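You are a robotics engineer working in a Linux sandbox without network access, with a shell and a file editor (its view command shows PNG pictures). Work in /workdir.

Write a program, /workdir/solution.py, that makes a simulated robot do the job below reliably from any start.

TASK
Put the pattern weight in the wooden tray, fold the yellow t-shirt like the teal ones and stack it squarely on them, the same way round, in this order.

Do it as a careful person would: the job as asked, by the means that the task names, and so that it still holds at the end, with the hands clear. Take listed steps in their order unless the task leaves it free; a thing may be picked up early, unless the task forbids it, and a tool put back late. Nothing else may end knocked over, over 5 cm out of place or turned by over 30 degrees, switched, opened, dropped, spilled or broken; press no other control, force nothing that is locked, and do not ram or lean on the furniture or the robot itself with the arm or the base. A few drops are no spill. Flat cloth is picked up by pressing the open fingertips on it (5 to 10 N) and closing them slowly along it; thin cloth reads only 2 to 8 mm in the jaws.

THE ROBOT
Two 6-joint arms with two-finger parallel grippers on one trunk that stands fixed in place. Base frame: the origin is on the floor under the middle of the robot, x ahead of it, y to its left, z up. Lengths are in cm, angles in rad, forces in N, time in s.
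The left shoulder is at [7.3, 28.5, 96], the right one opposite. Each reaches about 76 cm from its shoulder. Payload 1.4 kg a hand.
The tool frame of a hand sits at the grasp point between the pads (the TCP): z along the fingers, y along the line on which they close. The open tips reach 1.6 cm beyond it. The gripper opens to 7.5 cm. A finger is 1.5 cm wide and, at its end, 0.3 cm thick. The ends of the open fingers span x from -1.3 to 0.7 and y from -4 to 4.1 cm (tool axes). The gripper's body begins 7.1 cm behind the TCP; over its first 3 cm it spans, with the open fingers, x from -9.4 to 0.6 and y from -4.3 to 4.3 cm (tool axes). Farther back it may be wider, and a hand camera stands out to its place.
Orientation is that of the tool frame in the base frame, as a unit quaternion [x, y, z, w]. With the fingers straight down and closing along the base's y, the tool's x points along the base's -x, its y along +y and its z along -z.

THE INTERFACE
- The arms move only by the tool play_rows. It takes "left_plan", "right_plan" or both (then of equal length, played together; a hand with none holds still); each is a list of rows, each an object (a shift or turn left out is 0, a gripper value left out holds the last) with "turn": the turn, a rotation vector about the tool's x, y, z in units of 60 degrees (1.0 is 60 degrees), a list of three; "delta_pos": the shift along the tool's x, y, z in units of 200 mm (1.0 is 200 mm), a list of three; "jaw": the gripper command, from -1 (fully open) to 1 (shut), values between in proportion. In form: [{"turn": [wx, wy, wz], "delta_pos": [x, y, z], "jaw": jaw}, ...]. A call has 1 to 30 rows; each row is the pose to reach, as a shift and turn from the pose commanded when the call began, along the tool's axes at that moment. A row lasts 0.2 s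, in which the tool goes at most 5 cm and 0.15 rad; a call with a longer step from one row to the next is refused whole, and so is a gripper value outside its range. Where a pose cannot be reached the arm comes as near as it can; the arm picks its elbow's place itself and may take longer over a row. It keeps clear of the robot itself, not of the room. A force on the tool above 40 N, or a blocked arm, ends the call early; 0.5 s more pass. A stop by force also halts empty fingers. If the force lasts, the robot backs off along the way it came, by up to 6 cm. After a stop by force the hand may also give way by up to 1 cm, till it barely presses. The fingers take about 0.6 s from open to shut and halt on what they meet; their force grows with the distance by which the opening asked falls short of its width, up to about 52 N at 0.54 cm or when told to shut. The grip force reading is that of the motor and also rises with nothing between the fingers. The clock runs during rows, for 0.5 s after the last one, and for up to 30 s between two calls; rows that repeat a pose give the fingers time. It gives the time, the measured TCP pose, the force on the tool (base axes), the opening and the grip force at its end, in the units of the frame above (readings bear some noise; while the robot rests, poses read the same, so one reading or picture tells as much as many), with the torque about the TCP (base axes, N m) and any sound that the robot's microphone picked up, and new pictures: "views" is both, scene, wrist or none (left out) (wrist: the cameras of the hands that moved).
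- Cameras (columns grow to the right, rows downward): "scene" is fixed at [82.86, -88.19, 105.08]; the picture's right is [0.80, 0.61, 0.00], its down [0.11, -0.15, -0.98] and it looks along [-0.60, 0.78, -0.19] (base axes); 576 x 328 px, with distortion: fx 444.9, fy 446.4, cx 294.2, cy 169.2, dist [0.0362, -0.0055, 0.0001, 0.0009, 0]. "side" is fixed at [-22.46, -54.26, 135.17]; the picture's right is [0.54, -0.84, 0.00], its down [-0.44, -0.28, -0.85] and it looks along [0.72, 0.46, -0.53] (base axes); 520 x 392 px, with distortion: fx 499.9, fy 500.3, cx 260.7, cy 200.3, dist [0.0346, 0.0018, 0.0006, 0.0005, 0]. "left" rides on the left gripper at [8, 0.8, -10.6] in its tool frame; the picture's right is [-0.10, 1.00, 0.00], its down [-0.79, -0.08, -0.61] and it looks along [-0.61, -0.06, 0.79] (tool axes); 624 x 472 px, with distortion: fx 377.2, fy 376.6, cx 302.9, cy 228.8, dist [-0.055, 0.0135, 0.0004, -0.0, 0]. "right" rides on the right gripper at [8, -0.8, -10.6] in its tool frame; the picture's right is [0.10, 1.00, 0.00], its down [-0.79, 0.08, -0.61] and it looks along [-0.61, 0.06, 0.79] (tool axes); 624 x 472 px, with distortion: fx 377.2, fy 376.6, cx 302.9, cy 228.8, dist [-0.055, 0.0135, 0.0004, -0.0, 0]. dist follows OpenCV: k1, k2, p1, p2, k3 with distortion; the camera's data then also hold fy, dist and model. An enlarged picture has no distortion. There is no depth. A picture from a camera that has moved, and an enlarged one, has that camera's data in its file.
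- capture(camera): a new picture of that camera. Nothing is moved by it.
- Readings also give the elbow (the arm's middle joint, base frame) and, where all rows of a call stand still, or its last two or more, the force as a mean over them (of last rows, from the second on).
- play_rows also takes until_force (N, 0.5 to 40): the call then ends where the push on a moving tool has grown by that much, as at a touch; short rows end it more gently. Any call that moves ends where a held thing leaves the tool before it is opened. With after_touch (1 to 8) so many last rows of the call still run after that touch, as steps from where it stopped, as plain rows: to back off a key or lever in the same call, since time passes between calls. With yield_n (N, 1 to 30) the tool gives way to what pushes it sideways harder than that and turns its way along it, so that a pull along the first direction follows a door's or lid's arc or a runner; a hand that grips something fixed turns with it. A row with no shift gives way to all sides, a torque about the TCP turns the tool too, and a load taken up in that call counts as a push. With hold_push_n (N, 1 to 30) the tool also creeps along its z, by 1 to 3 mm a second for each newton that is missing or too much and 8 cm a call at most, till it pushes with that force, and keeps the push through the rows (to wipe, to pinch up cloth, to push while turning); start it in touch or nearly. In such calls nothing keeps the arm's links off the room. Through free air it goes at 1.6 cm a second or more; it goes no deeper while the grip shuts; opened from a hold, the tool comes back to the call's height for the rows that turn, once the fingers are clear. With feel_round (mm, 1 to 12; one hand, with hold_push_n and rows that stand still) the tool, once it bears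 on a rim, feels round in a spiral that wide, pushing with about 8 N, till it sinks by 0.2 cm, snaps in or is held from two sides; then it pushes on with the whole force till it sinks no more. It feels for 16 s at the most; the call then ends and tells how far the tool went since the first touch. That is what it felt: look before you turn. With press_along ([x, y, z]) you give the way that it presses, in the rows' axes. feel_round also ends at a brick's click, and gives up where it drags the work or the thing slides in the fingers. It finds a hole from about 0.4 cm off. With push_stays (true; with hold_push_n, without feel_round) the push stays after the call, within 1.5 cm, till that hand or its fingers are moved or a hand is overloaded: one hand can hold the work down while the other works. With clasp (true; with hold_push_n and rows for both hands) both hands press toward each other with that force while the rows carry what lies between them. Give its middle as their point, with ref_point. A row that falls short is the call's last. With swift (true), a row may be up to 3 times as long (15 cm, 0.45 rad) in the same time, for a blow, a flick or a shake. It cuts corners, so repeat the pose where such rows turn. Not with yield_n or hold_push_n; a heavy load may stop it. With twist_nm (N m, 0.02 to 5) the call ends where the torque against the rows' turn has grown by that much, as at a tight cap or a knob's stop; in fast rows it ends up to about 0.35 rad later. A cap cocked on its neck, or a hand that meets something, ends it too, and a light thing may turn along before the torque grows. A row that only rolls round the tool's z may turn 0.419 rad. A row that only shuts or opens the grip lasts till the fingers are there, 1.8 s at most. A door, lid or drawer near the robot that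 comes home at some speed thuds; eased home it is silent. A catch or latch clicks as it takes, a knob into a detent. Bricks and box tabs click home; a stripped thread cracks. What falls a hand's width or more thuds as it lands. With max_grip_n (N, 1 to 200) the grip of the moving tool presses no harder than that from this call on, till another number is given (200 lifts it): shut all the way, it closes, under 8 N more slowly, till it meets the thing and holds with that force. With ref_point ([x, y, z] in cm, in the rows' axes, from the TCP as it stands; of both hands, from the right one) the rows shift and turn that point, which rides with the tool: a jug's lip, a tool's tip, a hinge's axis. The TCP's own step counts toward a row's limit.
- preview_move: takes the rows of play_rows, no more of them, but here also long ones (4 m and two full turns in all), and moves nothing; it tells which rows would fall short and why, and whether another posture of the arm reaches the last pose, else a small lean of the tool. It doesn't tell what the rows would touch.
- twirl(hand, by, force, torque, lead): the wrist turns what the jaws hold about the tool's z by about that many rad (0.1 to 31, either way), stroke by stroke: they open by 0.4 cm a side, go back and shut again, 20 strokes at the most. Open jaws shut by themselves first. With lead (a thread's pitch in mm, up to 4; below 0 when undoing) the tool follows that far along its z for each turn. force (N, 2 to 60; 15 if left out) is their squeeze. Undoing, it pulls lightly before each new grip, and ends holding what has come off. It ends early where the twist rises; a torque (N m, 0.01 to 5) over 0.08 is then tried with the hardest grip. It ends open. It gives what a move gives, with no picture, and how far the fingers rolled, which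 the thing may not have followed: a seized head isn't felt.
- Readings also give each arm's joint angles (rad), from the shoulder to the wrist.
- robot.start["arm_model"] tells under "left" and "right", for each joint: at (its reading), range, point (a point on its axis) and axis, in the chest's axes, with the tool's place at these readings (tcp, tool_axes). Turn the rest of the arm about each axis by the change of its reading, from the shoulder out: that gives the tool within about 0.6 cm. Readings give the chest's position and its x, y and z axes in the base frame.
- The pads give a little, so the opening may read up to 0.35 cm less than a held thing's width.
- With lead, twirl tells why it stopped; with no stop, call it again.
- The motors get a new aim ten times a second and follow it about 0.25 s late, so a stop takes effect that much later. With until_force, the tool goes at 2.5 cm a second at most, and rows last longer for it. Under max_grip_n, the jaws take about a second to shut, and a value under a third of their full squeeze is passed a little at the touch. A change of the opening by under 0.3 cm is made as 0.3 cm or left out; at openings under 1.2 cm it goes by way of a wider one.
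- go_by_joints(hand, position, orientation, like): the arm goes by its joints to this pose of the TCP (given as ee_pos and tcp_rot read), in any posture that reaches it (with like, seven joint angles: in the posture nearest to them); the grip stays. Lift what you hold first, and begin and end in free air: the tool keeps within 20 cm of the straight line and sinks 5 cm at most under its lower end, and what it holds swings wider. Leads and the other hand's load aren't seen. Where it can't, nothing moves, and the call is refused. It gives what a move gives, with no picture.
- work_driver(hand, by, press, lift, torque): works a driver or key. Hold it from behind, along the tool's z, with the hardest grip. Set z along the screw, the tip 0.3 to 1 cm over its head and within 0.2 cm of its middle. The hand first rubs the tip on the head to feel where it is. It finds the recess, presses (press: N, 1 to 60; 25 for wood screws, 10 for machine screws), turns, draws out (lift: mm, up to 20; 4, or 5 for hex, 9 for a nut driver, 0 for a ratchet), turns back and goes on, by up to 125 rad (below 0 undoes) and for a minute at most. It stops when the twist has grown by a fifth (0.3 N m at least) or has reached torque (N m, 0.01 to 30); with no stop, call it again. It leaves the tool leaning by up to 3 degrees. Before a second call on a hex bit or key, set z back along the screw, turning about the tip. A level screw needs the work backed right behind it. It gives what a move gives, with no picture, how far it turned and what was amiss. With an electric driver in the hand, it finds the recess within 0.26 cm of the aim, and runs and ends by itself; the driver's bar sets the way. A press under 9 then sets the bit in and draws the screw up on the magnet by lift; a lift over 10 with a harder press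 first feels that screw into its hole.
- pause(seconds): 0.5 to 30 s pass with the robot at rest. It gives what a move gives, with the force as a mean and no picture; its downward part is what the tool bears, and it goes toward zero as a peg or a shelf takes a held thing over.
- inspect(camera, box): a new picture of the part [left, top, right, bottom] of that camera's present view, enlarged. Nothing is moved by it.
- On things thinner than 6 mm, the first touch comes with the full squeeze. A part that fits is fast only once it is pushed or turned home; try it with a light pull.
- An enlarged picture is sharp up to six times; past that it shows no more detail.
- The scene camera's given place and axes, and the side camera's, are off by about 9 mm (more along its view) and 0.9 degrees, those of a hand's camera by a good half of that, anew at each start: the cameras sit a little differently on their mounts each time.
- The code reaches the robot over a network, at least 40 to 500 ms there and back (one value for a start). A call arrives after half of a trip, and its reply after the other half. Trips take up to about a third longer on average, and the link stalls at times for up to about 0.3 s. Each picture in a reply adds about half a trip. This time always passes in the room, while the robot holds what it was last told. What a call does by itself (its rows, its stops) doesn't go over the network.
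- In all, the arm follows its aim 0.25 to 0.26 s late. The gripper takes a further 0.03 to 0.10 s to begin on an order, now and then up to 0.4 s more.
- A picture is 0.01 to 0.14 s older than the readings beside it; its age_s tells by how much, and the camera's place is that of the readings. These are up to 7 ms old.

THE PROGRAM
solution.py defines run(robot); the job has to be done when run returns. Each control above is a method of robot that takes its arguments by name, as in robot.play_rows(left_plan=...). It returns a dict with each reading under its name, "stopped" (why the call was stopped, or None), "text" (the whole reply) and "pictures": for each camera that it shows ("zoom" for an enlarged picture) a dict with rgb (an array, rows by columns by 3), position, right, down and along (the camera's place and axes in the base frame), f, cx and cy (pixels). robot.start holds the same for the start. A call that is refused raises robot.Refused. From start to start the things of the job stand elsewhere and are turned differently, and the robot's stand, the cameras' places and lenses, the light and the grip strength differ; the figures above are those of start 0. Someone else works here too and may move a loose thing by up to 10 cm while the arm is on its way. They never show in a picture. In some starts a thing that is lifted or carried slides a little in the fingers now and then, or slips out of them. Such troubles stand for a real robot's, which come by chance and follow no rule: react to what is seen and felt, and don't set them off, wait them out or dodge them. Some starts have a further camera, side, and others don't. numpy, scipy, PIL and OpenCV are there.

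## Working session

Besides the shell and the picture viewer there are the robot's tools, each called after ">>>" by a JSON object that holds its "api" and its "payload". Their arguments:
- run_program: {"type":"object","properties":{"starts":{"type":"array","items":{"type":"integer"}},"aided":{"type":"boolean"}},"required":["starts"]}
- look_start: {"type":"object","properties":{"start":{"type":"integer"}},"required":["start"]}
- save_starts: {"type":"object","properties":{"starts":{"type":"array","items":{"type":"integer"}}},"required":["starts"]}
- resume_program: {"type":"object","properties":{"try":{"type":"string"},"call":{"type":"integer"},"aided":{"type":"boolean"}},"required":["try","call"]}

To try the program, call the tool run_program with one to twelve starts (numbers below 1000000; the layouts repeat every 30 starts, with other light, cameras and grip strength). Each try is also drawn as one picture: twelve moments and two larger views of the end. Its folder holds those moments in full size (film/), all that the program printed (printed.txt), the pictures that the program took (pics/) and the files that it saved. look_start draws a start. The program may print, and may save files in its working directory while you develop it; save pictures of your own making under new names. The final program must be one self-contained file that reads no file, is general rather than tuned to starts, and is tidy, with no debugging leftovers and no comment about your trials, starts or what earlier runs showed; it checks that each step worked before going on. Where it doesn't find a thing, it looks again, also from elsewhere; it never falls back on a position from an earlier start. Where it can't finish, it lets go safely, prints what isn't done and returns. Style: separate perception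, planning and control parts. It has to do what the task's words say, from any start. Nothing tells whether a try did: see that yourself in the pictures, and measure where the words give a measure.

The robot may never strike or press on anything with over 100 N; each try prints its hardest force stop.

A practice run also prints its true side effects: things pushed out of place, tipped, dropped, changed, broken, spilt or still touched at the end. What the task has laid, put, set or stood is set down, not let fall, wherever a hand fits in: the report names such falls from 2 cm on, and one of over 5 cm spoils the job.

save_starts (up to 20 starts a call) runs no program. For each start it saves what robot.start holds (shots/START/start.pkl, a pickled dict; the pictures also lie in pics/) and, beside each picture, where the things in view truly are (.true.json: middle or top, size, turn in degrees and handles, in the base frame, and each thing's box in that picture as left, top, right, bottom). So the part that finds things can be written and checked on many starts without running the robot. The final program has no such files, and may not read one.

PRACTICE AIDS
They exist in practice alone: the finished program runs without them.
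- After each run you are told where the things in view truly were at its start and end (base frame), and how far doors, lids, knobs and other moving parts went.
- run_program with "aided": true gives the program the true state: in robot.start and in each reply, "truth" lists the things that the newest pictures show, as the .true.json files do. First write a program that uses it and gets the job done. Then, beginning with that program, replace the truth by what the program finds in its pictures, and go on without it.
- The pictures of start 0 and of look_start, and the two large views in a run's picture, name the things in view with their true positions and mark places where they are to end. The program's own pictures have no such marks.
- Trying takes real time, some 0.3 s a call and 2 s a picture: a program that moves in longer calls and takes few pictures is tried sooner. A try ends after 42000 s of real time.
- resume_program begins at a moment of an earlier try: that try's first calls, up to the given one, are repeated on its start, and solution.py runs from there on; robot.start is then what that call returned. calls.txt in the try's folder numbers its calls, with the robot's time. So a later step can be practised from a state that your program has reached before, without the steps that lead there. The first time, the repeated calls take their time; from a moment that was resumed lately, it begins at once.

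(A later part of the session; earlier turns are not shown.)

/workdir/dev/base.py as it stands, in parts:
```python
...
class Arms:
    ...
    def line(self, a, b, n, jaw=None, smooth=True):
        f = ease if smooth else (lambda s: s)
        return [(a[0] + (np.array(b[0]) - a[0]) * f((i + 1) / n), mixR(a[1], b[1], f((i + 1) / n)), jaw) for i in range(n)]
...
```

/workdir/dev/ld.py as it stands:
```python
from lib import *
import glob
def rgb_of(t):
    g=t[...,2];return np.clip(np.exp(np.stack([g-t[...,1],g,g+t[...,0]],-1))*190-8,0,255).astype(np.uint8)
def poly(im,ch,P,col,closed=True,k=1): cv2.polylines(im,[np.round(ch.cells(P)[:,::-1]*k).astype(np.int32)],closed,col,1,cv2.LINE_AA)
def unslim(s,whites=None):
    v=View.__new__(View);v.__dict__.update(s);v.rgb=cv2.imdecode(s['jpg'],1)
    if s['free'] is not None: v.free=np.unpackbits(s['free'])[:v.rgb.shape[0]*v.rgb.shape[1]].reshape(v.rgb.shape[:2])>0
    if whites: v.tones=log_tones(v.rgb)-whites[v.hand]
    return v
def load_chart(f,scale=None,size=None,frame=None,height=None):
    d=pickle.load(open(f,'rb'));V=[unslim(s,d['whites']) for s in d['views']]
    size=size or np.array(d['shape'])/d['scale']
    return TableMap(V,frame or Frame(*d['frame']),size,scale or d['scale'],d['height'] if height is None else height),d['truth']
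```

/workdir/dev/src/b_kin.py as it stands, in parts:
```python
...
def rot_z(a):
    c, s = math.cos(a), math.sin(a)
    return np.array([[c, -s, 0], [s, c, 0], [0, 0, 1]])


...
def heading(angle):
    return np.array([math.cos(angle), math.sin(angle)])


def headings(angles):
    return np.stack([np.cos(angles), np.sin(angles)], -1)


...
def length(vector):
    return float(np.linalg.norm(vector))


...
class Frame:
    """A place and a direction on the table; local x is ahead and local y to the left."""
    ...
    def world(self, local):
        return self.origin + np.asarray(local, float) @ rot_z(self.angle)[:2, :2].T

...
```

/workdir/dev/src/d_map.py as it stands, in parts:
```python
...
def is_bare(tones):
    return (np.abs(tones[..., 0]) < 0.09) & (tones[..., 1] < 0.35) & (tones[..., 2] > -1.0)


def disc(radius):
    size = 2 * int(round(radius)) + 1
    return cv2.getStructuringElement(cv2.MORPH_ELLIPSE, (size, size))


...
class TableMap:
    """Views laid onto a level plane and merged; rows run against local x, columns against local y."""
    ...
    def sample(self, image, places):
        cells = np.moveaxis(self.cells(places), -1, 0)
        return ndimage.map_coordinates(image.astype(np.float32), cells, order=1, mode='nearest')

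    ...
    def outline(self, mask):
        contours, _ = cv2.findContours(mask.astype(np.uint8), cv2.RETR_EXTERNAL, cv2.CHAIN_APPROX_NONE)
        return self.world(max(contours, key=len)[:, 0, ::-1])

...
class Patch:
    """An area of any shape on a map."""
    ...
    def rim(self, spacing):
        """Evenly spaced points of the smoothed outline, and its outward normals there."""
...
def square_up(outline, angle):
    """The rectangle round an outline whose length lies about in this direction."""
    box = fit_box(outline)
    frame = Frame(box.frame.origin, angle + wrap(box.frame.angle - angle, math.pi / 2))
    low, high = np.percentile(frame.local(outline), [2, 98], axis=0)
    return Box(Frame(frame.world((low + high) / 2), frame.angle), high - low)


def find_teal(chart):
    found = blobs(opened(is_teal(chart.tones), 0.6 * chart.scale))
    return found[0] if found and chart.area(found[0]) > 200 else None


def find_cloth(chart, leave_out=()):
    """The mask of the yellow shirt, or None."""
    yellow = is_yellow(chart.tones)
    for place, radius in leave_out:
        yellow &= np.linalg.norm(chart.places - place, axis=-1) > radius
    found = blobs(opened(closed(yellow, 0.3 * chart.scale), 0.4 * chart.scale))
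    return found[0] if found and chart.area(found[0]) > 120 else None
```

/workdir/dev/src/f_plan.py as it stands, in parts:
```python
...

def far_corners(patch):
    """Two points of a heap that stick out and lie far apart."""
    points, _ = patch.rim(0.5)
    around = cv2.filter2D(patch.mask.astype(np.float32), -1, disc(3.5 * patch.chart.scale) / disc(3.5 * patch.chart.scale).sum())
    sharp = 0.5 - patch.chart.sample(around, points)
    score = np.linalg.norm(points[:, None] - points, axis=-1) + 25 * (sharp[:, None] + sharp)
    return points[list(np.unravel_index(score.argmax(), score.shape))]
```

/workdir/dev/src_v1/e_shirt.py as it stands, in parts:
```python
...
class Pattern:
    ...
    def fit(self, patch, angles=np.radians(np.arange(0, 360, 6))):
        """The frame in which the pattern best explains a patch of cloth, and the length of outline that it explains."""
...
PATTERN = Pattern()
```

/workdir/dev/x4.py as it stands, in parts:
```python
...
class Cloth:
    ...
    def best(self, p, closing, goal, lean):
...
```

View /workdir/tmp/m.png

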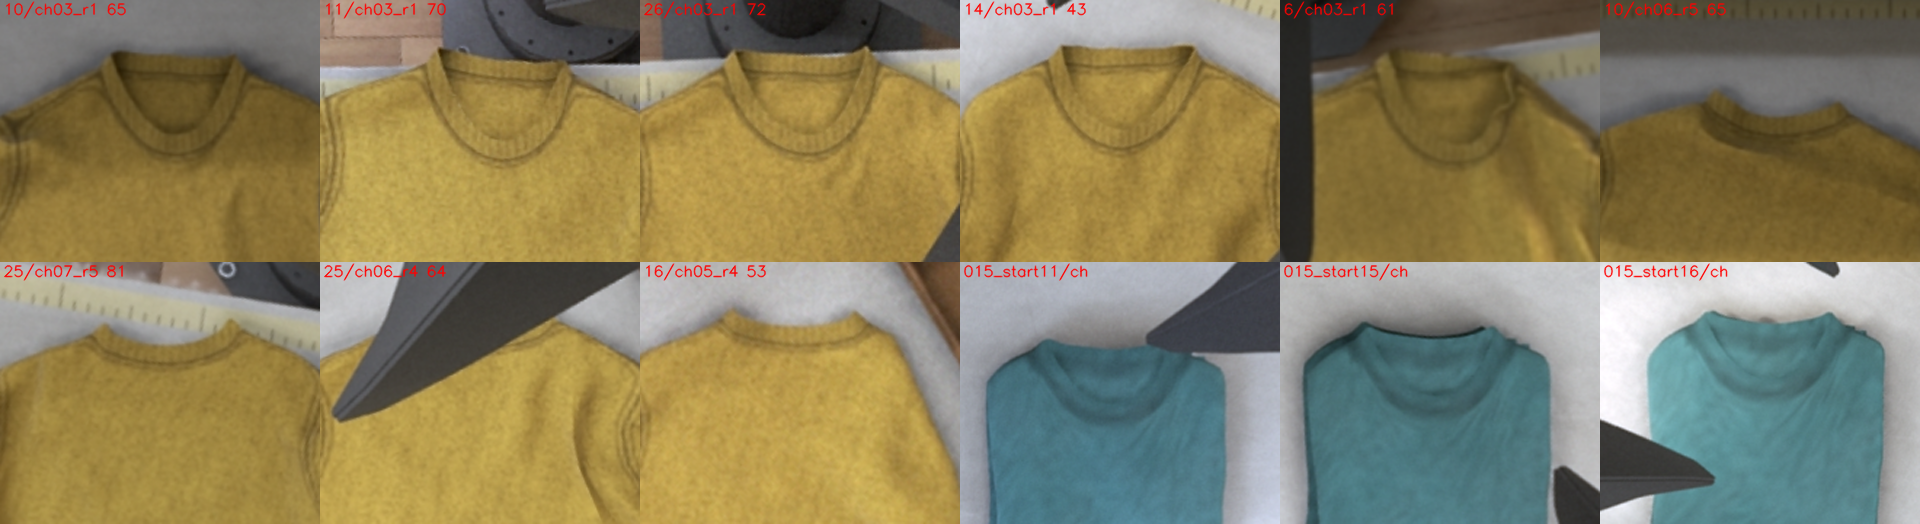

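```bash
cd /workdir/dev; cp -r src src_v2; cat >> src/e_shirt.py <<'EOF'


def far_corners(patch):
    """Two points of a heap that stick out and lie far apart, the sharper one first."""
    points, _ = patch.rim(0.5)
    kernel = disc(3.5 * patch.chart.scale)
    sharp = 0.5 - patch.chart.sample(cv2.filter2D(patch.mask.astype(np.float32), -1, kernel / kernel.sum()), points)
    score = np.linalg.norm(points[:, None] - points, axis=-1) + 25 * (sharp[:, None] + sharp)
    return points[sorted(np.unravel_index(score.argmax(), score.shape), key=lambda k: -sharp[k])]


def end_corners(patch, angle):
    """The two corners of the straightest edge that faces about this way, the left one first."""
    points, normals = patch.rim(0.5)
    edges = []
    for turn in np.radians(np.arange(-45, 46, 3)):
        behind = (points @ heading(angle + turn)).max() - points @ heading(angle + turn)
        support = np.exp(-(behind / 1.6) ** 2) * np.clip(normals @ heading(angle + turn), 0, 1) ** 4
        edges.append((support.sum() * math.cos(0.8 * turn), angle + turn))
    local = Frame(patch.middle, max(edges)[1]).local(points)
    behind = local[:, 0].max() - local[:, 0]
    return points[[np.argmax(side * local[:, 1] - 0.9 * behind - np.maximum(behind - 5, 0)) for side in (1, -1)]]


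def find_neckline(views, top, height, width):
    """Looks for the dark arc of a front neckline near a frame on a shirt's top edge that points out of the collar.

    The arc is so wide a line. Gives how dark it is, and the frame that fits it best.
    """
    chart = TableMap(views, Frame(top.world((-4, 0)), top.angle), (20, 20), 8, height)
    shifts = np.array(list(itertools.product(np.arange(-2.5, 2.6, 0.25), repeat=2)))
    turns = np.radians([-12, 0, 12])
    arc = np.array([[(-0.5, 0) - headings(np.radians(np.arange(-70, 71, 5))) * (np.array([6.2, 5.0]) + beside) @ rot_z(turn)[:2, :2].T
                     for beside in (-width, 0, width)] for turn in turns])
    places = top.world(shifts[:, None, None, None] + arc)
    results = []
    for layer, weight in zip(chart.layers, chart.weights):
        light = chart.sample(ndimage.gaussian_filter(layer[..., 2], width * chart.scale / 4), places)
        clear = chart.sample((weight > 0) & ~is_bare(layer), places).min(2) > 0.9
        darker = np.minimum(light[:, :, 0], light[:, :, 2]) - light[:, :, 1]
        scores = (np.clip(darker, -0.05, 0.08) * clear).mean(-1)
        shift, turn = np.unravel_index(scores.argmax(), scores.shape)
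        results.append((scores.max(), Frame(top.world(shifts[shift]), top.angle + turns[turn])))
    return max(results, key=lambda result: result[0])
EOF
python3 - <<'EOF'
from ed import *
import re
s=open('src/f_plan.py').read(); s=s[:s.index('\n\ndef far_corners')]; open('src/f_plan.py','w').write(s)
EOF
cat ed.py; cat > t13.py <<'EOF'
from ld import *
ims=[];lab=[]
for f in sorted(glob.glob('../runs/01[567]*/ch*_r[0-9].pkl')):
    ch,T=load_chart(f);c=Patch(ch,find_cloth(ch));F,s=PATTERN.fit(c);t=T['yellow t-shirt']
    if 'own_corners' not in t: continue
    area=cv2.contourArea(np.array(t['own_corners'],np.float32)[:,:2].copy(),True)
    err=length(F.world((38,0))-t['neck'][:2])
    if s>38: print(f[8:-4],'s%.0f a%.0f open%.2f'%(s,c.area,t['lies_open']),'UP' if area>0 else 'dn','neckerr %.1f'%err,'%.3f'%find_neckline(ch.views,Frame(F.world((38.5,0)),F.angle),0.6,0.5)[0])
for f in sorted(glob.glob('../runs/01[56]*/ch*pile*.pkl'))[::3]:
    ch,T=load_chart(f);t=T['folded teal t-shirt'];B=square_up(ch.outline(find_teal(ch)),math.radians(t['yaw']+90))
    print(f[8:-4],len(ch.views),[[round(find_neckline(ch.views,Frame(Frame(B.frame.origin,B.frame.angle+a).world((9.3,0)),B.frame.angle+a),4.0,w)[0],3) for a in np.arange(4)*np.pi/2] for w in (0.8,1.2)])
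EOF
python3 t13.py | sed 's/np.float32//g'
```

```text
def sub(f,a,b,n=1):
    s=open(f).read(); assert a in s,(f,a); open(f,'w').write(s.replace(a,b,n))
def between(f,a,b,new):
    s=open(f).read(); i=s.index(a); j=s.index(b,i) if b else len(s); open(f,'w').write(s[:i]+new+s[j:])
015_start11/ch02_r0 s39 a685 open0.60 UP neckerr 19.3 0.016
015_start11/ch03_r1 s40 a820 open0.70 dn neckerr 3.7 0.001
015_start11/ch04_r2 s71 a987 open0.85 dn neckerr 1.2 0.001
015_start11/ch05_r3 s55 a969 open0.82 dn neckerr 1.7 0.012
015_start15/ch03_r1 s38 a582 open0.50 dn neckerr 3.9 0.010
015_start15/ch04_r2 s40 a841 open0.72 dn neckerr 3.6 0.004
015_start25/ch03_r1 s42 a833 open0.70 dn neckerr 2.4 0.005
015_start26/ch03_r1 s43 a729 open0.62 dn neckerr 0.5 0.004
015_start26/ch04_r2 s71 a1019 open0.86 dn neckerr 0.7 0.007
015_start26/ch05_r3 s60 a1018 open0.86 dn neckerr 1.3 0.032
015_start6/ch03_r1 s70 a938 open0.78 dn neckerr 2.3 -0.001
017_start10/ch03_r1 s66 a995 open0.85 UP neckerr 0.9 0.061
017_start10/ch04_r3 s40 a812 open0.70 dn neckerr 13.4 0.007
017_start10/ch05_r4 s48 a900 open0.77 dn neckerr 1.0 0.003
017_start10/ch06_r5 s65 a999 open0.86 dn neckerr 3.5 0.022
017_start11/ch03_r1 s71 a1006 open0.87 UP neckerr 2.0 0.073
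017_start14/ch03_r1 s44 a871 open0.75 UP neckerr 0.6 0.078
017_start14/ch06_r4 s38 a568 open0.50 dn neckerr 7.8 0.007
017_start14/ch07_r5 s47 a667 open0.58 dn neckerr 17.8 0.006
017_start15/ch02_r0 s38 a679 open0.57 UP neckerr 35.7 0.004
017_start15/ch03_r1 s59 a800 open0.70 UP neckerr 1.4 0.058
017_start16/ch03_r1 s70 a993 open0.86 UP neckerr 0.9 0.078
017_start16/ch05_r4 s53 a821 open0.71 dn neckerr 0.6 0.005
017_start16/ch06_r5 s40 a785 open0.68 dn neckerr 5.2 0.018
017_start19/ch03_r1 s59 a930 open0.79 UP neckerr 0.3 0.075
017_start21/ch03_r1 s40 a636 open0.55 UP neckerr 5.1 0.060
017_start24/ch03_r1 s57 a783 open0.69 UP neckerr 1.7 0.079
017_start25/ch03_r1 s45 a909 open0.78 UP neckerr 1.3 0.076
017_start25/ch06_r4 s64 a882 open0.76 dn neckerr 1.3 0.008
017_start25/ch07_r5 s81 a1041 open0.90 dn neckerr 2.2 0.005
017_start26/ch03_r1 s73 a1000 open0.85 UP neckerr 0.8 0.078
017_start6/ch03_r1 s62 a959 open0.82 UP neckerr 1.5 0.053
015_start11/ch10_pile 3 [[(0.058), (0.013), (0.004), (0.009)], [(0.054), (0.005), (0.001), (0.017)]]
015_start26/ch10_pile 3 [[(0.061), (0.014), (0.007), (0.008)], [(0.058), (0.013), (0.002), (0.011)]]
016_start0/ch02_pile 3 [[(0.062), (0.016), (0.005), (0.008)], [(0.058), (0.018), (0.002), (0.008)]]
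016_start11/ch02_pile 3 [[(0.066), (0.012), (0.004), (0.007)], [(0.05), (0.005), (0.001), (0.014)]]
016_start14/ch02_pile 3 [[(0.041), (0.013), (0.006), (0.008)], [(0.044), (0.007), (0.004), (0.011)]]
016_start16/ch02_pile 3 [[(0.067), (0.011), (0.004), (0.018)], [(0.062), (0.011), (-0.002), (0.02)]]
016_start19/ch02_pile 3 [[(0.065), (0.016), (0.009), (0.007)], [(0.062), (0.017), (0.006), (0.016)]]
016_start25/ch02_pile 3 [[(0.057), (0.015), (0.005), (0.004)], [(0.062), (0.018), (-0.0), (0.01)]]
016_start26/ch02_pile 3 [[(0.055), (0.009), (0.002), (0.006)], [(0.049), (0.006), (0.003), (0.014)]]
016_start7/ch02_pile 3 [[(0.06), (0.011), (0.005), (0.005)], [(0.06), (0.014), (0.002), (0.01)]]
```

```bash
cd /workdir/dev; ls ../runs/021_start25 | grep -v "^sn\|^ch" | tr '\n' ' '; for r in 020 021; do f=$(ls ../runs/${r}_start25/*.py 2>/dev/null | head -1); [ -n "$f" ] && sed -n '/^def body/,$p' $f | cut -c1-260; grep -h "FOLD\|PROFILE\|TAKE\|HELD" ../runs/${r}_start25/log.txt | cut -c1-220; done
```

```text
calls.txt film film.png log.txt pics printed.txt solution.py def body_gap(balls):
    """The free distance between an arm, from its forearm's end on, and the robot's mounting plate and pedestals."""
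    centres, radii = balls[9:], BALL_RADII[9:]
    plate = np.maximum(centres[:, 0] - PLATE_FRONT, centres[:, 2] - PLATE_TOP) - radii
    plate[-1] = max(plate[-1], min(centres[-1, 2] - 88.5, centres[-1, 0] - 15.0))
    beside = np.hypot(centres[:, 0] - SHOULDER['left'][0], np.abs(centres[:, 1]) - SHOULDER['left'][1])
    pedestals = np.maximum(beside - 6.5, centres[:, 2] - 103.0) - radii
    return float(min(plate.min(), pedestals.min()))


def lowest_point(balls, first=0):
    """The height above the table of the lowest ball from this one on."""
    return float((balls[first:, 2] - BALL_RADII[first:]).min()) - TABLE_Z


# ======================================================================================
# Perception: pictures and calibration
# ======================================================================================

class View:
    """A hand camera's picture, with the arm's state when it was taken."""

    def __init__(self, hand, picture, q, way, other_q):
        self.hand, self.q, self.way, self.other_q, self.rgb = hand, q, way, other_q, picture['rgb']
        self.tones = self.free = None
        self.lens = np.array([[picture['f'], 0, picture['cx']],
                              [0, picture.get('fy', picture['f']), picture['cy']], [0, 0, 1.0]])
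        self.dist = np.asarray(picture.get('dist', np.zeros(5)), float)
        place, axes = forward(hand, q)
        u, _, v = np.linalg.svd(np.stack([picture['right'], picture['down'], picture['along']], 1))
        self.mount = axes.T @ (picture['position'] - place), axes.T @ u @ v
        self.place, self.axes = np.asarray(picture['position'], float), u @ v

    def rays(self, pixels):
        """Directions of these pixels in the camera's own axes."""
        flat = cv2.undistortPoints(np.asarray(pixels, float).reshape(-1, 1, 2), self.lens, self.dist)
        return np.column_stack([flat.reshape(-1, 2), np.ones(len(flat))])

    def on_plane(self, pixels, height):
        """Where these pixels lie on a level plane so far above the table."""
        return meet_plane(self.place, self.rays(pixels) @ self.axes.T, height)

    def project(self, points):
        local = (np.asarray(points, float) - self.place) @ self.axes
        x, y = (np.clip(local[..., i] / np.maximum(local[..., 2], 1e-3), -1.5, 1.5) for i in (0, 1))
        k1, k2, p1, p2 = self.dist[:4]
        r2 = x * x + y * y
        gain = 1 + k1 * r2 + k2 * r2 * r2
        column = x * gain + 2 * p1 * x * y + p2 * (r2 + 2 * x * x)
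        row = y * gain + p1 * (r2 + 2 * y * y) + 2 * p2 * x * y
        return np.stack([self.lens[0, 2] + self.lens[0, 0] * column, self.lens[1, 2] + self.lens[1, 1] * row], -1)


def meet_plane(origins, directions, height):
    run = (TABLE_Z + height - origins[..., 2]) / np.minimum(directions[..., 2], -1e-3)
    return origins[..., :2] + run[..., None] * directions[..., :2]


class ArmModel:
    """How an arm and its camera truly stand, given what the motors read."""
    SPREAD = np.array([0.05] * 6 + [0.005] * 6 + [0.01] * 3 + [0.5] * 3 + [1.5] * 3)
    USUAL_PLAY = np.radians([0.15, 0.12, 0.03, 0.1, 0.25, 0.47])

    def __init__(self, hand, values=np.zeros(len(SPREAD))):
        self.hand = hand
        self.offset, play, turn, self.camera_shift, self.shift = np.split(values * self.SPREAD, [6, 12, 15, 18])
        self.play = self.USUAL_PLAY + play
        self.camera_turn = rot_vec(turn)

    def tool(self, q, way):
        place, axes = forward(self.hand, q + self.offset - self.play * way)
        return place + self.shift, axes

    def joints(self, place, axes):
        """The readings at which the tool is truly at this pose, the gears' play aside."""
        return inverse(self.hand, place - self.shift, axes) - self.offset

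    def mount(self, view):
        return view.mount[0] + self.camera_shift, self.camera_turn @ view.mount[1]

    def camera(self, view):
        place, axes = self.tool(view.q, view.way)
        shift, turn = self.mount(view)
        return place + axes @ shift, axes @ turn

    def locate(self, view):
        view.place, view.axes = self.camera(view)
        return view


OPEN_TIPS = np.array([[0.25, -3.88, 1.6], [0.25, 3.88, 1.6]])


def find_gripper(views):
    """The pixels that the open gripper covers in all these views, and those of its two tips."""
    greys = [cv2.cvtColor(view.rgb, cv2.COLOR_RGB2GRAY).astype(np.float32) for view in views]
    usual = np.percentile([grey / np.percentile(grey, 75) for grey in greys], 70, axis=0)
    labels, _ = ndimage.label(ndimage.binary_opening(usual < 0.62))
    mask = np.isin(labels, [label for label in np.unique(labels[-1]) if label])
    middle = int(views[0].lens[0, 2])
    tips = []
    for first, half in ((0, mask[:, :middle]), (middle, mask[:, middle:])):
        top = int(np.argmax(half.sum(1) >= 3))
        tips.append((first + np.nonzero(half[top:top + 3])[1].mean(), top))
    return mask, np.array(tips)


def match_views(views, grippers):
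    """Matching features: the two views' numbers, both rays, and whether it looks like bare table."""
    sift = cv2.SIFT_create(nfeatures=2000, contrastThreshold=0.008)
    features = []
    for view in views:
        free = ~ndimage.binary_dilation(grippers[view.hand], iterations=8)
        keys, marks = sift.detectAndCompute(cv2.cvtColor(view.rgb, cv2.COLOR_RGB2GRAY), free.astype(np.uint8))
        pixels = np.array([key.pt for key in keys]) - 0.25
        colour = cv2.blur(view.rgb, (9, 9))[pixels[:, 1].astype(int), pixels[:, 0].astype(int)] + 8.0
        usual = np.median(view.rgb[free], axis=0) + 8.0
        bare = (np.ptp(np.log(colour / usual), axis=1) < 0.3) & (colour[:, 1] > 0.6 * usual[1])
        features.append((view.rays(pixels), np.sqrt(marks / marks.sum(1, keepdims=True)), bare,
                         view.on_plane(pixels, 1.0).astype(np.float32)))
    rng, found = np.random.default_rng(0), []
    for i, j in itertools.combinations(range(len(views)), 2):
        (rays_a, marks_a, bare_a, spots_a), (rays_b, marks_b, bare_b, spots_b) = features[i], features[j]
        likeness = marks_a @ marks_b.T
        a, b = np.arange(len(likeness)), likeness.argmax(1)
        best = likeness[a, b]
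        likeness[a, b] = 0
        good = (1 - best < 0.64 * (1 - likeness.max(1))) & (np.linalg.norm(spots_a - spots_b[b], axis=1) < 14)
        a, b = a[good], b[good]
        if len(a) < 12:
            continue
        _, inliers = cv2.findEssentialMat(rays_a[a, :2], rays_b[b, :2], np.eye(3), cv2.RANSAC, 0.999, 0.003)
        if inliers is None or inliers.sum() < 10:
            continue
        a, b = a[inliers.ravel() > 0], b[inliers.ravel() > 0]
        bare = bare_a[a] & bare_b[b]
        for group in (np.flatnonzero(bare), np.flatnonzero(~bare)):
            found += [(i, j, rays_a[a[k]], rays_b[b[k]], bare[k]) for k in rng.permutation(group)[:15]]
    return [np.array(column) for column in zip(*found)]


def calibrate(views):
    """Fit both arm models so that the views agree with each other, the table and the fingertips.

    Gives the models, the gripper masks and the typical misfit in pixels.
    """
    own = {hand: [view for view in views if view.hand == hand] for hand in HANDS}
    grippers, tips = {}, {}
    for hand in HANDS:
        grippers[hand], pixels = find_gripper(own[hand])
        tips[hand] = own[hand][0].rays(pixels)[:, :2]
    first, second, rays_a, rays_b, bare = match_views(views, grippers)
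    focal, matches = views[0].lens[0, 0], len(first) + bare.sum()

    def models_of(values):
        return {hand: ArmModel(hand, part) for hand, part in zip(HANDS, np.split(values, 2))}

    def misfits(values):
        models = models_of(values)
        places, axes = map(np.array, zip(*(models[view.hand].camera(view) for view in views)))
        a, b = np.einsum('nij,nj->ni', axes[first], rays_a), np.einsum('nij,nj->ni', axes[second], rays_b)
        base = places[second] - places[first]
        normal_a, normal_b = np.cross(base, a), np.cross(base, b)
        across = (normal_a * b).sum(1) / np.sqrt((normal_a ** 2 + normal_b ** 2).sum(1))
        apart = meet_plane(places[first], a, 0.0) - meet_plane(places[second], b, 0.0)
        along = (apart * base[:, :2]).sum(1) / np.linalg.norm(base[:, :2], axis=1) / 90.0
        fingers = []
        for hand in HANDS:
            shift, turn = models[hand].mount(own[hand][0])
            local = (OPEN_TIPS - shift) @ turn
            fingers.append((local[:, :2] / local[:, 2:] - tips[hand]).ravel())
        return np.concatenate([focal * across, focal * along[bare], focal * np.concatenate(fingers) / 1.5, values])

    values = np.zeros(2 * len(ArmModel.SPREAD))
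    for step in range(16):
        now = misfits(values)
        slopes = np.column_stack([(misfits(values + 1e-3 * e) - now) / 1e-3 for e in np.eye(len(values))])
        scale = max(1.0, 20 * 0.7 ** step)
        weights = np.ones(len(now))
        weights[:matches] = 0.1 / (scale ** 2 + now[:matches] ** 2)
        values -= np.linalg.solve(slopes.T @ (slopes * weights[:, None]), slopes.T @ (weights * now))
    return models_of(values), grippers, float(np.median(np.abs(misfits(values)[:len(first)])))


# ======================================================================================
# Perception: the table seen from above, and the things on it
# ======================================================================================

def log_tones(rgb):
    """Per pixel: redness, yellowness and brightness, as logarithms."""
    red, green, blue = np.moveaxis(np.log(rgb.astype(np.float32) + 8), -1, 0)
    return np.stack([red - green, green - blue, green], -1)


def table_tone(views, gripper):
    """The commonest light colour in one camera's views, which is the table's."""
    pixels = np.vstack([view.rgb[::4, ::4][~gripper[::4, ::4]] for view in views])
    tones = log_tones(pixels[(pixels.max(1) < 250) & (pixels[:, 1] > 0.6 * np.median(pixels[:, 1]))])
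    counts, reds, yellows = np.histogram2d(tones[:, 0], tones[:, 1], bins=100, range=[[-0.5, 0.7]] * 2)
    i, j = np.unravel_index(ndimage.gaussian_filter(counts, 1.5).argmax(), counts.shape)
    return np.median(tones[np.abs(tones[:, :2] - (reds[i], yellows[j])).max(1) < 0.05], axis=0)


def is_yellow(tones):
    red, yellow = tones[..., 0], tones[..., 1]
    return (yellow > 0.3) & (yellow > 1.8 * red) & ((yellow > 0.42) | (red > 0.085))


def is_wood(tones):
    return (tones[..., 0] > 0.14) & (tones[..., 1] < 1.8 * tones[..., 0])


def is_teal(tones):
    return tones[..., 0] < -0.19


def is_bare(tones):
    return (np.abs(tones[..., 0]) < 0.09) & (tones[..., 1] < 0.35) & (tones[..., 2] > -1.0)


def disc(radius):
    size = 2 * int(round(radius)) + 1
    return cv2.getStructuringElement(cv2.MORPH_ELLIPSE, (size, size))


def opened(mask, radius):
    return cv2.morphologyEx(mask.astype(np.uint8), cv2.MORPH_OPEN, disc(radius)) > 0


def closed(mask, radius):
    return cv2.morphologyEx(mask.astype(np.uint8), cv2.MORPH_CLOSE, disc(radius)) > 0


def grown(mask, radius):
    return cv2.dilate(mask.astype(np.uint8), disc(radius)) > 0


def blobs(mask):
    """The connected parts of a mask with their holes filled, the largest first."""
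    labels, _ = ndimage.label(mask)
    sizes = np.bincount(labels.ravel())[1:]
    return [ndimage.binary_fill_holes(labels == k + 1) for k in np.argsort(-sizes)[:12]]


class Eyes:
    """Turns raw views into located ones, with colours relative to the table and the robot masked out."""

    def __init__(self, views):
        self.models, self.grippers, self.misfit = calibrate(views)
        self.whites = {hand: table_tone([view for view in views if view.hand == hand], self.grippers[hand])
                       for hand in HANDS}
        self.mounts = {view.hand: self.models[view.hand].mount(view) for view in views}
        self.lenses = {view.hand: view.lens for view in views}

    def prepare(self, view):
        self.models[view.hand].locate(view)
        view.tones = log_tones(view.rgb) - self.whites[view.hand]
        hidden = grown(self.grippers[view.hand], 7).astype(np.uint8)
        other = other_hand(view.hand)
        for centre, radius in zip(arm_balls(other, view.other_q + self.models[other].offset), BALL_RADII):
            ahead = (centre - view.place) @ view.axes[:, 2]
            if ahead > radius:
                cv2.circle(hidden, view.project(centre).astype(int).tolist(), int(view.lens[0, 0] * (radius + 2) / ahead), 1, -1)
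        view.free = hidden == 0
        return view


class TableMap:
    """Views laid onto a level plane and merged; rows run against local x, columns against local y."""

    def __init__(self, views, frame, size, scale, height):
        self.views, self.frame, self.scale, self.height = views, frame, scale, height
        self.shape = int(size[0] * scale), int(size[1] * scale)
        self.places = self.world(np.moveaxis(np.indices(self.shape), 0, -1))
        points = np.dstack([self.places, np.full(self.shape, TABLE_Z + height)])
        self.layers, self.weights = map(np.array, zip(*(self.lay(view, points) for view in views)))
        self.seen = self.weights.sum(0) > 0
        self.tones = np.dstack([weighted_median(self.layers[..., k], self.weights) for k in range(3)])
        self.tones[~self.seen] = (0, 0, -3)

    @staticmethod
    def lay(view, points):
        pixels = view.project(points).astype(np.float32)
        distance = np.linalg.norm(points - view.place, axis=-1)
        steep = (view.place[2] - points[..., 2]) / distance
        free = cv2.remap(view.free.astype(np.uint8), pixels, None, cv2.INTER_NEAREST)
        weight = free * np.clip(steep - 0.45, 0, 1) ** 2 * 50 / distance
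        return cv2.remap(view.tones, pixels, None, cv2.INTER_LINEAR), weight.astype(np.float32)

    def world(self, cells):
        return self.frame.world((np.array(self.shape) / 2 - cells) / self.scale)

    def cells(self, places):
        return np.array(self.shape) / 2 - self.frame.local(places) * self.scale

    def sample(self, image, places):
        cells = np.moveaxis(self.cells(places), -1, 0)
        return ndimage.map_coordinates(image.astype(np.float32), cells, order=1, mode='nearest')

    def area(self, mask):
        return mask.sum() / self.scale ** 2

    def depth(self, mask):
        """The distance from the mask's outline, positive inside it."""
        inside, outside = (cv2.distanceTransform(m.astype(np.uint8), cv2.DIST_L2, 0) for m in (mask, ~mask))
        return np.where(mask, inside - 0.5, 0.5 - outside) / self.scale

    def outline(self, mask):
        contours, _ = cv2.findContours(mask.astype(np.uint8), cv2.RETR_EXTERNAL, cv2.CHAIN_APPROX_NONE)
        return self.world(max(contours, key=len)[:, 0, ::-1])

    def covered(self, frame, size):
        """The cells within a rectangle."""
< truncated lines 314-3202 >
...rap(p.yaw + math.pi / 2 - bearing(side), math.pi)) + 0.003 * reach_distance(h, p.tip) for d in (poses, ends) for h, p in d.items()), poses, dict(zip(hands, goals))))
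            if opts: break
        if not opts or (len(xs) == 2 and min(o[0] for o in opts) > 6.5): log('NOFOLD', xs, [o[0] for o in opts]); return False
        cost, poses, goals = min(opts, key=lambda o: o[0]); log('FOLD', s, xs, cost, F.local(pts).tolist(), show(poses))
        try:
            self.H.pinch(poses, w); self.H.swing_over(poses, goals, 1.0, P['lean'], 16)
        except Blocked as e:
            log('MISS', e); self.bench.let_go(); self.arms.rest(); return False
        self.H.release(list(poses), 2.0); return True
    def sides(self):
        P, F = self.P, self.frame; c = self.bench.cloth
        hem = {s: F.local(c.exit(F.world((19, s * 10.5)), -heading(F.angle), 24))[0] + P['hin'] for s in (1, -1)}
        for s in (1, -1):
            if not (P.get('both') and self.fold_in(s, [P['sx'], hem[s]], P['line'])): self.fold_in(s, [P['sx']], P['line']); hem[s] = [hem[s]]
        self.look('s1', radius=23, count=3)
        for s in (1, -1):
            if isinstance(hem[s], list): self.fold_in(s, hem[s], P['line'] - 0.3)
        self.paint(F, [(0, 9), (36, 9), (38.5, 4), (38.5, -4), (36, -9), (0, -9)])
        for k in range(2):
            c = self.look('strip', radius=23, count=3); L = F.local(c.outline); done = True
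            for s in (1, -1):
                x, y = (L * (1, s))[np.argmax(L[:, 1] * s)]; log('worst', s, x, y)
                if y > P['line'] + 2.3 and k < 1: self.fold_in(s, [np.clip(x, 2, 33)], P['line']); done = False
            if done: break
    def half(self):
        F, w, P = self.frame, 3.0, self.P; L = F.local(self.bench.cloth.outline); ends = np.percentile(L[:, 0], [1, 99]); fold = ends[1] - 19.6
        mid = np.mean(np.percentile(L[(L[:, 0] > 8) & (L[:, 0] < 30), 1], [10, 90])); log('strip', ends, mid)
        x = heading(F.angle); pts = [self.bench.cloth.exit(F.world((26, s * P['hy'])), x, 24) - 1.2 * x for s in (1, -1)]
        poses = self.take(self.two(pts), w)
        goals = {h: F.world((2 * fold - F.local(p.tip[:2])[0] + 1.5, F.local(p.tip[:2])[1])) for h, p in poses.items()}
        for k in range(8):
            if self.reach.settle({h: Pose(at_height(goals[h], 2.5), p.yaw, 0.5, p.lean) for h, p in poses.items()}): break
            goals = {h: g + x for h, g in goals.items()}; log('SHORT')
        self.H.swing_over(poses, goals, 2.5, 0.0, 22); self.H.release(HANDS, 3.0)
        return F.world((fold - 9.5, mid))
    def see_pile(self, guess, loaded=False, count=2):
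        b = self.bench; ch = b.chart(guess.origin, 13, count, 6.0 if loaded else 3.6, 6, ('right',))
        if dry(self.arms.robot): return guess
        mask = blobs(opened(is_teal(ch.tones) | is_yellow(ch.tones), 1.2 * ch.scale))[0] if loaded else find_teal(ch)
        box = square_up(ch.outline(mask), guess.angle); log('SEE', box.frame.origin, round(math.degrees(box.frame.angle)), box.size, teal())
        if loaded: dump_chart(ch, 'ride')
        return box.frame
    def slide_pile(self, F, miss, lead, tol, obstacles, loaded=False):
        b, arms = self.bench, self.arms; pu = Pusher(self.reach, 'right'); right = b.table.local(self.home.origin)[1] - 8
        def crowding(states, touch):
            found = [8 - b.table.local(states[..., :2])[..., 0], 27 - touch[..., 0], right - b.table.local(states[..., :2])[..., 1]]
            for o in obstacles:
                found += [5 - o.distance(touch), 3.5 - np.min([o.distance(on_pile(states, u, v)) for u, v in itertools.product((-9.6, 0, 9.6), (-8.6, 0, 8.6))], axis=0)]
            return np.maximum(found, 0).sum(0)
        for k in range(10):
            state = np.array([*F.origin, F.angle])
            if miss(state) < tol: break
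            plan = pu.plan(F, miss, crowding); log('PLAN', miss(state), [(int(s.quarter), float(s.offset), float(s.distance)) for s in plan])
            if not plan: break
            st = plan[0]; after = pu.advance(state, np.array(st.quarter), np.array(st.offset), np.array(st.distance))[0]
            rows, w = pu.rows(F, Stroke(st.quarter, st.offset, st.distance + 0.3)), 0.0; log('PUSH', show(rows[0]), show(rows[-1]), 'w %.1f' % w, 'expect', after[:2], round(math.degrees(after[2])))
            arms.rest(['left']); arms.go(shifted(rows[0], 10 * UP), w, settle=1); arms.glide(rows[:1], 14)
            arms.follow(rows[1:], settle=1); back = rows[-3]['right'].tip - rows[-1]['right'].tip
            arms.glide([shifted(rows[-1], back), shifted(rows[-1], back + 10 * UP)], 15)
            F = self.see_pile(Frame(after[:2], after[2]), loaded)
        return F
    def stack(self, packet, pile):
        P, arms = self.P, self.arms; F, size, c = packet.frame, packet.size, self.bench.cloth; w = P['wp']; x, y = heading(F.angle), heading(F.angle + math.pi / 2)
        if P['pp'] == 'side':
            pts = [c.exit(c.exit(F.world((0, s * 6)), -x) + 1.3 * x, s * y, 5) - s * (w / 2 - P['pout']) * y for s in (1, -1)]; closing = None
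        else:
            pts = [c.exit(F.world((0, s * 7.0)), -x) + (w / 2 - P['pout']) * x for s in (1, -1)]; closing = F.angle
        poses = self.take(self.two(pts), w, 8.0, 2.0, closing)
        local = {h: F.local(p.tip[:2]) for h, p in poses.items()}; turn = wrap(pile.angle - F.angle); fold = -size[0] / 2
        inset = np.mean([l[0] for l in local.values()]) - fold if P['pp'] == 'side' else 0.7
        def at(G, u, z, turn):
            return {h: Pose(at_height(G.world((u, local[h][1])), z), p.yaw + turn, p.tilt, p.lean) for h, p in poses.items()}
        end = -PILE_SIZE[0] / 2 + inset; L = 19.5; top = PILE_HEIGHT + L + 3
        u0 = next((u for u in np.arange(end + L + P['pover'], 0, -1.0) if self.reach.settle(at(pile, u, top, turn))), 0); log('STACK', u0, end, turn)
        arms.glide([shifted(poses, 3 * UP), at(F, fold + 10, 17, 0), at(F, fold + 10, top, 0)], 20, views='both')
        arms.glide([at(pile, u0, top, turn)], 20, settle=2, views='both')
        arms.glide([at(pile, u0 - 0.5, top - 3, turn), at(pile, end + 2, PILE_HEIGHT + 2.5, turn), at(pile, end, PILE_HEIGHT + P['pz'], turn)], 14, settle=1, views='both')
        self.H.release(HANDS, w)
def fold(C, pts, goals, w=3.0, closing=math.pi / 2, lean=0.0, height=1.0, tag='f', arc=0.45, speed=14, slack=1.6):
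    F, arms = C.frame, C.arms
    poses = pinch_poses(C.reach, {h: F.world(p) for h, p in pts.items()}, F.angle + closing, slack); log('FOLD', pts, goals, show(poses))
    C.H.pinch(poses, w); st = []
    for share in np.linspace(0, 1, 9)[1:]:
        st.append({})
        for h, pose in poses.items():
            way = F.world(goals[h]) - pose.tip[:2]; rise = max(arc * length(way), 2.5) * math.sin(share * math.pi) + height * share
            st[-1][h] = Pose(at_height(pose.tip[:2] + way * (1 - math.cos(share * math.pi)) / 2, rise), pose.yaw, pose.tilt, pose.lean - share * lean * (unit(way) @ heading(pose.yaw + math.pi / 2)))
    (arms.glide(st[:4], speed), snap(tag + '_mid'), arms.glide(st[4:], speed, settle=1), snap(tag + '_end')) if tag else arms.glide(st, speed, settle=1)
    C.H.release(list(poses), 2.0); tag and snap(tag + '_rel')
def begin(robot, angle=math.pi):
    b = restore(robot); C = Cloth(b, {}); C.look('start', angle=angle, count=3); return b, C
def profile(C, c):
    L = C.frame.local(c.outline); out = []
    for x in (2, 6, 12, 18, 22, 26, 30, 33, 35):
        m = np.abs(L[:, 0] - x) < 0.4; out.append('%d:%.1f/%.1f' % (x, L[m, 1].min(), L[m, 1].max()) if m.any() else '')
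    log('PROFILE', L[:, 0].min().round(1), L[:, 0].max().round(1), *out); return L
def fetch(C, obstacles):
    b = C.bench; t = DEV.truth['folded teal t-shirt']; b.arms.rest()
    C.home = C.see_pile(Frame(b.pile.frame.origin, 0.0), count=3)
    return C.slide_pile(C.home, laying_miss, 0.0, 1.0, obstacles)
def hem_over(C, w=3.0, end=35.0):
    F, c = C.frame, C.bench.cloth; y = heading(F.angle + math.pi / 2)
    pts = {h: F.local(c.exit(F.world((2.2, 0)), s * y, 12)) - (0.8, s * (w / 2 - 0.2)) for h, s in (('right', 1), ('left', -1))}
    fold(C, pts, {h: (end, p[1]) for h, p in pts.items()}, w, height=2.5, tag='half', arc=0.42, speed=18)
def carry_far(C, pile, pts, w, closing, drop, end, tag='lay', over=1.0, pz=1.0, slack=1.6):
    """hang the packet by its collar end and lay it moving away from the robot"""
    F, arms = C.frame, C.arms
    poses = pinch_poses(C.reach, {h: F.world(p) for h, p in pts.items()}, F.angle + closing, slack); log('TAKE', pts, show(poses))
    C.H.pinch(poses, w, 8.0); snap(tag + '_pinch'); B = Frame(F.world((np.mean([p[0] for p in pts.values()]), 0)), F.angle + math.pi)
    def at(G, u, z): return {h: Pose(at_height(G.world((u, -pts[h][1])), z), p.yaw + wrap(G.angle - B.angle), p.tilt, p.lean) for h, p in poses.items()}
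    top = PILE_HEIGHT + drop + 3; mid = (pile.origin + B.origin) / 2
    arms.glide([at(B, 0.5, 3), at(B, 6, 0.75 * drop), at(B, 10, top)], 18, settle=1); snap(tag + '_up', mid)
    u0 = end - drop - over
    arms.glide([at(pile, u0, top)], 16, settle=3); snap(tag + '_over', pile.origin)
    arms.glide([at(pile, u0, PILE_HEIGHT + drop), at(pile, (u0 + end) / 2 - 1, PILE_HEIGHT + drop / 2 + 1)], 12); snap(tag + '_mid', pile.origin)
    arms.glide([at(pile, end - 2, PILE_HEIGHT + 3), at(pile, end, PILE_HEIGHT + pz)], 12, settle=1); snap(tag + '_down', pile.origin)
    C.H.release(HANDS, w); snap(tag + '_rel', pile.origin)
    dump_chart(C.bench.chart(pile.origin, 14, 4, 6.0, 8), 'laid'); log('LAID', shirt_truth(), DEV.truth['yellow t-shirt'], teal())
def edge_pinch(C, poses, w, outs, rise=8.0, keep=1.0):
    """pinch with the inner finger standing still"""
    arms, P = C.arms, 1.0
    arms.rest([h for h in HANDS if h not in poses]); arms.go(shifted(poses, rise * UP), w, settle=1)
    arms.follow([shifted(poses, z * UP) for z in [0.75 * rise, 0.3 * rise + 0.8, 1.2, 0.7, 0.1, -P / 2, -P, -P]], stiffness=Reach.LEVEL)
    ws = np.linspace(w, 0, 6)[1:]
    rows = [{h: p.moved(np.array([*(-outs[h] * keep * (w - x) / 2), -P])) for h, p in poses.items()} for x in [*ws, 0, 0]]
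    arms.follow(rows, list(ws), Reach.LEVEL); log('HELD', [arms.opening(h) for h in poses])
    return shifted(rows[-1], P * UP)
def carry_near(C, pile, G, pts, w, closing, drop, end, tag='lay', over=2.0, pz=1.0, point=0.0):
    """G: frame on the fold edge that points away from the robot; hang the packet by its fold and lay it moving toward the robot"""
    arms = C.arms
    poses = pinch_poses(C.reach, {h: G.world(p) for h, p in pts.items()}, G.angle + closing, 2.0); log('TAKE', pts, show(poses))
    poses = edge_pinch(C, poses, w, {h: heading(G.angle) if closing == 0 else SIDE[h] * heading(G.angle + math.pi / 2) for h in HANDS}); snap(tag + '_pinch', G.origin)
    ys = {h: G.local(p.tip[:2])[1] for h, p in poses.items()}
    def at(B, u, z, point=0.0): return {h: Pose(at_height(B.world((u, ys[h])), z), p.yaw + wrap(B.angle - G.angle), p.tilt + (point if closing else 0), p.lean - (0 if closing else SIDE[h] * point)) for h, p in poses.items()}
    top = PILE_HEIGHT + drop + 3
    arms.glide([at(G, -2.5, 3), at(G, -6, 0.75 * drop), at(G, -9, top)], 18, settle=1); snap(tag + '_up', G.world((-9, 0)))
    u0 = end + drop + over
    arms.glide([at(pile, u0, top)], 16, settle=3); snap(tag + '_over', pile.origin)
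    arms.glide([at(pile, u0 - 0.7, PILE_HEIGHT + drop), at(pile, (u0 + end) / 2 - 1, PILE_HEIGHT + drop / 2 + 1, point / 2)], 12); snap(tag + '_mid', pile.origin)
    arms.glide([at(pile, end + 1.5, PILE_HEIGHT + 3, point), at(pile, end, PILE_HEIGHT + pz, point)], 12, settle=1); snap(tag + '_down', pile.origin)
    C.H.release(HANDS, 3.0); snap(tag + '_rel', pile.origin)
    dump_chart(C.bench.chart(pile.origin, 14, 4, 6.0, 8), 'laid'); log('LAID', shirt_truth(), DEV.truth['yellow t-shirt']['corners'], teal())
def roll(C, poses, goals, height, end, speed=14, tag='', lean=0.0, centre=None, snaps=(3, 6)):
    """carry what is pinched at a steady low height to the goals"""
    arms = C.arms; st = []
    for share, rise in ((0.03, 0.3), (0.12, 0.7), (0.25, 1), (0.45, 1), (0.6, 1), (0.75, 1), (0.9, 0.6), (1, 0)):
        st.append({})
        for h, p in poses.items():
            way = goals[h] - p.tip[:2]; base = (p.tip[2] - TABLE_Z) * (1 - share) + end * share
            st[-1][h] = Pose(at_height(p.tip[:2] + way * share, base + rise * height), p.yaw, p.tilt, p.lean - share * lean * (unit(way) @ heading(p.yaw + math.pi / 2)))
    k = 0
    for n in (snaps if tag else ()):
        arms.glide(st[k:n], speed); k = n; snap(f'{tag}_{n}', *(centre or ()))
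    arms.glide(st[k:], speed, settle=1); tag and snap(tag + '_end', *(centre or ()))
def body(robot):
    b, C = begin(robot); F = C.frame; c = b.cloth; X, Y = heading(F.angle), heading(F.angle + math.pi / 2)
    for h, s in (('right', 1), ('left', -1)):
        w = 4.0; p = c.exit(c.exit(F.world((19, s * 10.5)), -X, 24) + 1.1 * X, s * Y, 7) - s * (w / 2 - 1.0) * Y
        poses = pinch_poses(C.reach, {h: p}, F.angle + math.pi / 2, 1.6); log('TAKE', F.local(p), show(poses))
        poses = edge_pinch(C, poses, w, {h: s * Y}, 6.0); z = (F.world((2, s * 8)), 12); snap('hem_pinch', *z)
        roll(C, poses, {h: F.world((1.5, s * 1.5))}, 3.5, 0.8, tag='hem' * (s > 0), lean=0.5, centre=z, snaps=(4,))
        C.H.release([h], 2.0); snap('hem_rel', *z)
    for h, s in (('right', 1), ('left', -1)):
        p = F.local(c.exit(F.world((24.5, s * 6)), s * Y, 18)) - (0, s * 1.1)
        fold(C, {h: p}, {h: (26.5, s * (17.5 - abs(p[1])))}, lean=0.6, tag='', arc=0.38)
    c = C.look('strip', count=3); profile(C, c); log('MARK', DEV.n); w = 3.5
    pts = {h: c.exit(F.world((26, s * 6.5)), X, 24) - (w / 2 - 0.8) * X for h, s in (('right', 1), ('left', -1))}
    poses = pinch_poses(C.reach, pts, F.angle, 2.0); log('TAKE', pts, show(poses))
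    poses = edge_pinch(C, poses, w, {h: X for h in HANDS}, 7.0); snap('half_pinch')
    roll(C, poses, {h: F.world((2.0, F.local(p.tip[:2])[1])) for h, p in poses.items()}, 5.5, 2.5, tag='half')
    C.H.release(HANDS, 2.5); snap('half_rel')
    c = C.look('half', F.world((9, 0)), 14, 3, height=2.5); profile(C, c)
def run(robot): devrun(robot, body)
TAKE [ 1.7 12.9] {'r': (array([ 62.8, -13.7]), array([12, 25,  0]))}
HELD [0.27]
TAKE [  1.5 -12.4] {'l': (array([58.2, 11.2]), array([10, 16,  0]))}
HELD [0.19]
FOLD {'right': array([24.5, 17.1])} {'right': (26.5, np.float64(0.3999999999999986))} {'r': (array([ 41.2, -22.2]), array([11,  0,  0]))}
FOLD {'left': array([ 24.5, -15.4])} {'left': (26.5, np.float64(-2.0999999999999996))} {'l': (array([35. ,  9.7]), array([11,  0,  0]))}
PROFILE -0.9 36.8 2:-6.6/5.2 6:-7.0/7.2 12:-8.6/7.8 18:-9.0/7.9 22:-8.9/8.4 26:-8.7/9.0 30:-8.6/9.4 33:-8.8/9.0 35:-8.5/7.6
TAKE {'right': array([ 29.8, -13.6]), 'left': array([26.7, -1. ])} {'r': (array([ 29.8, -13.6]), array([61, 28, -8])), 'l': (array([26.7, -1. ]), array([-38,   1,   9]))}
HELD [0.0, 0.0]
```

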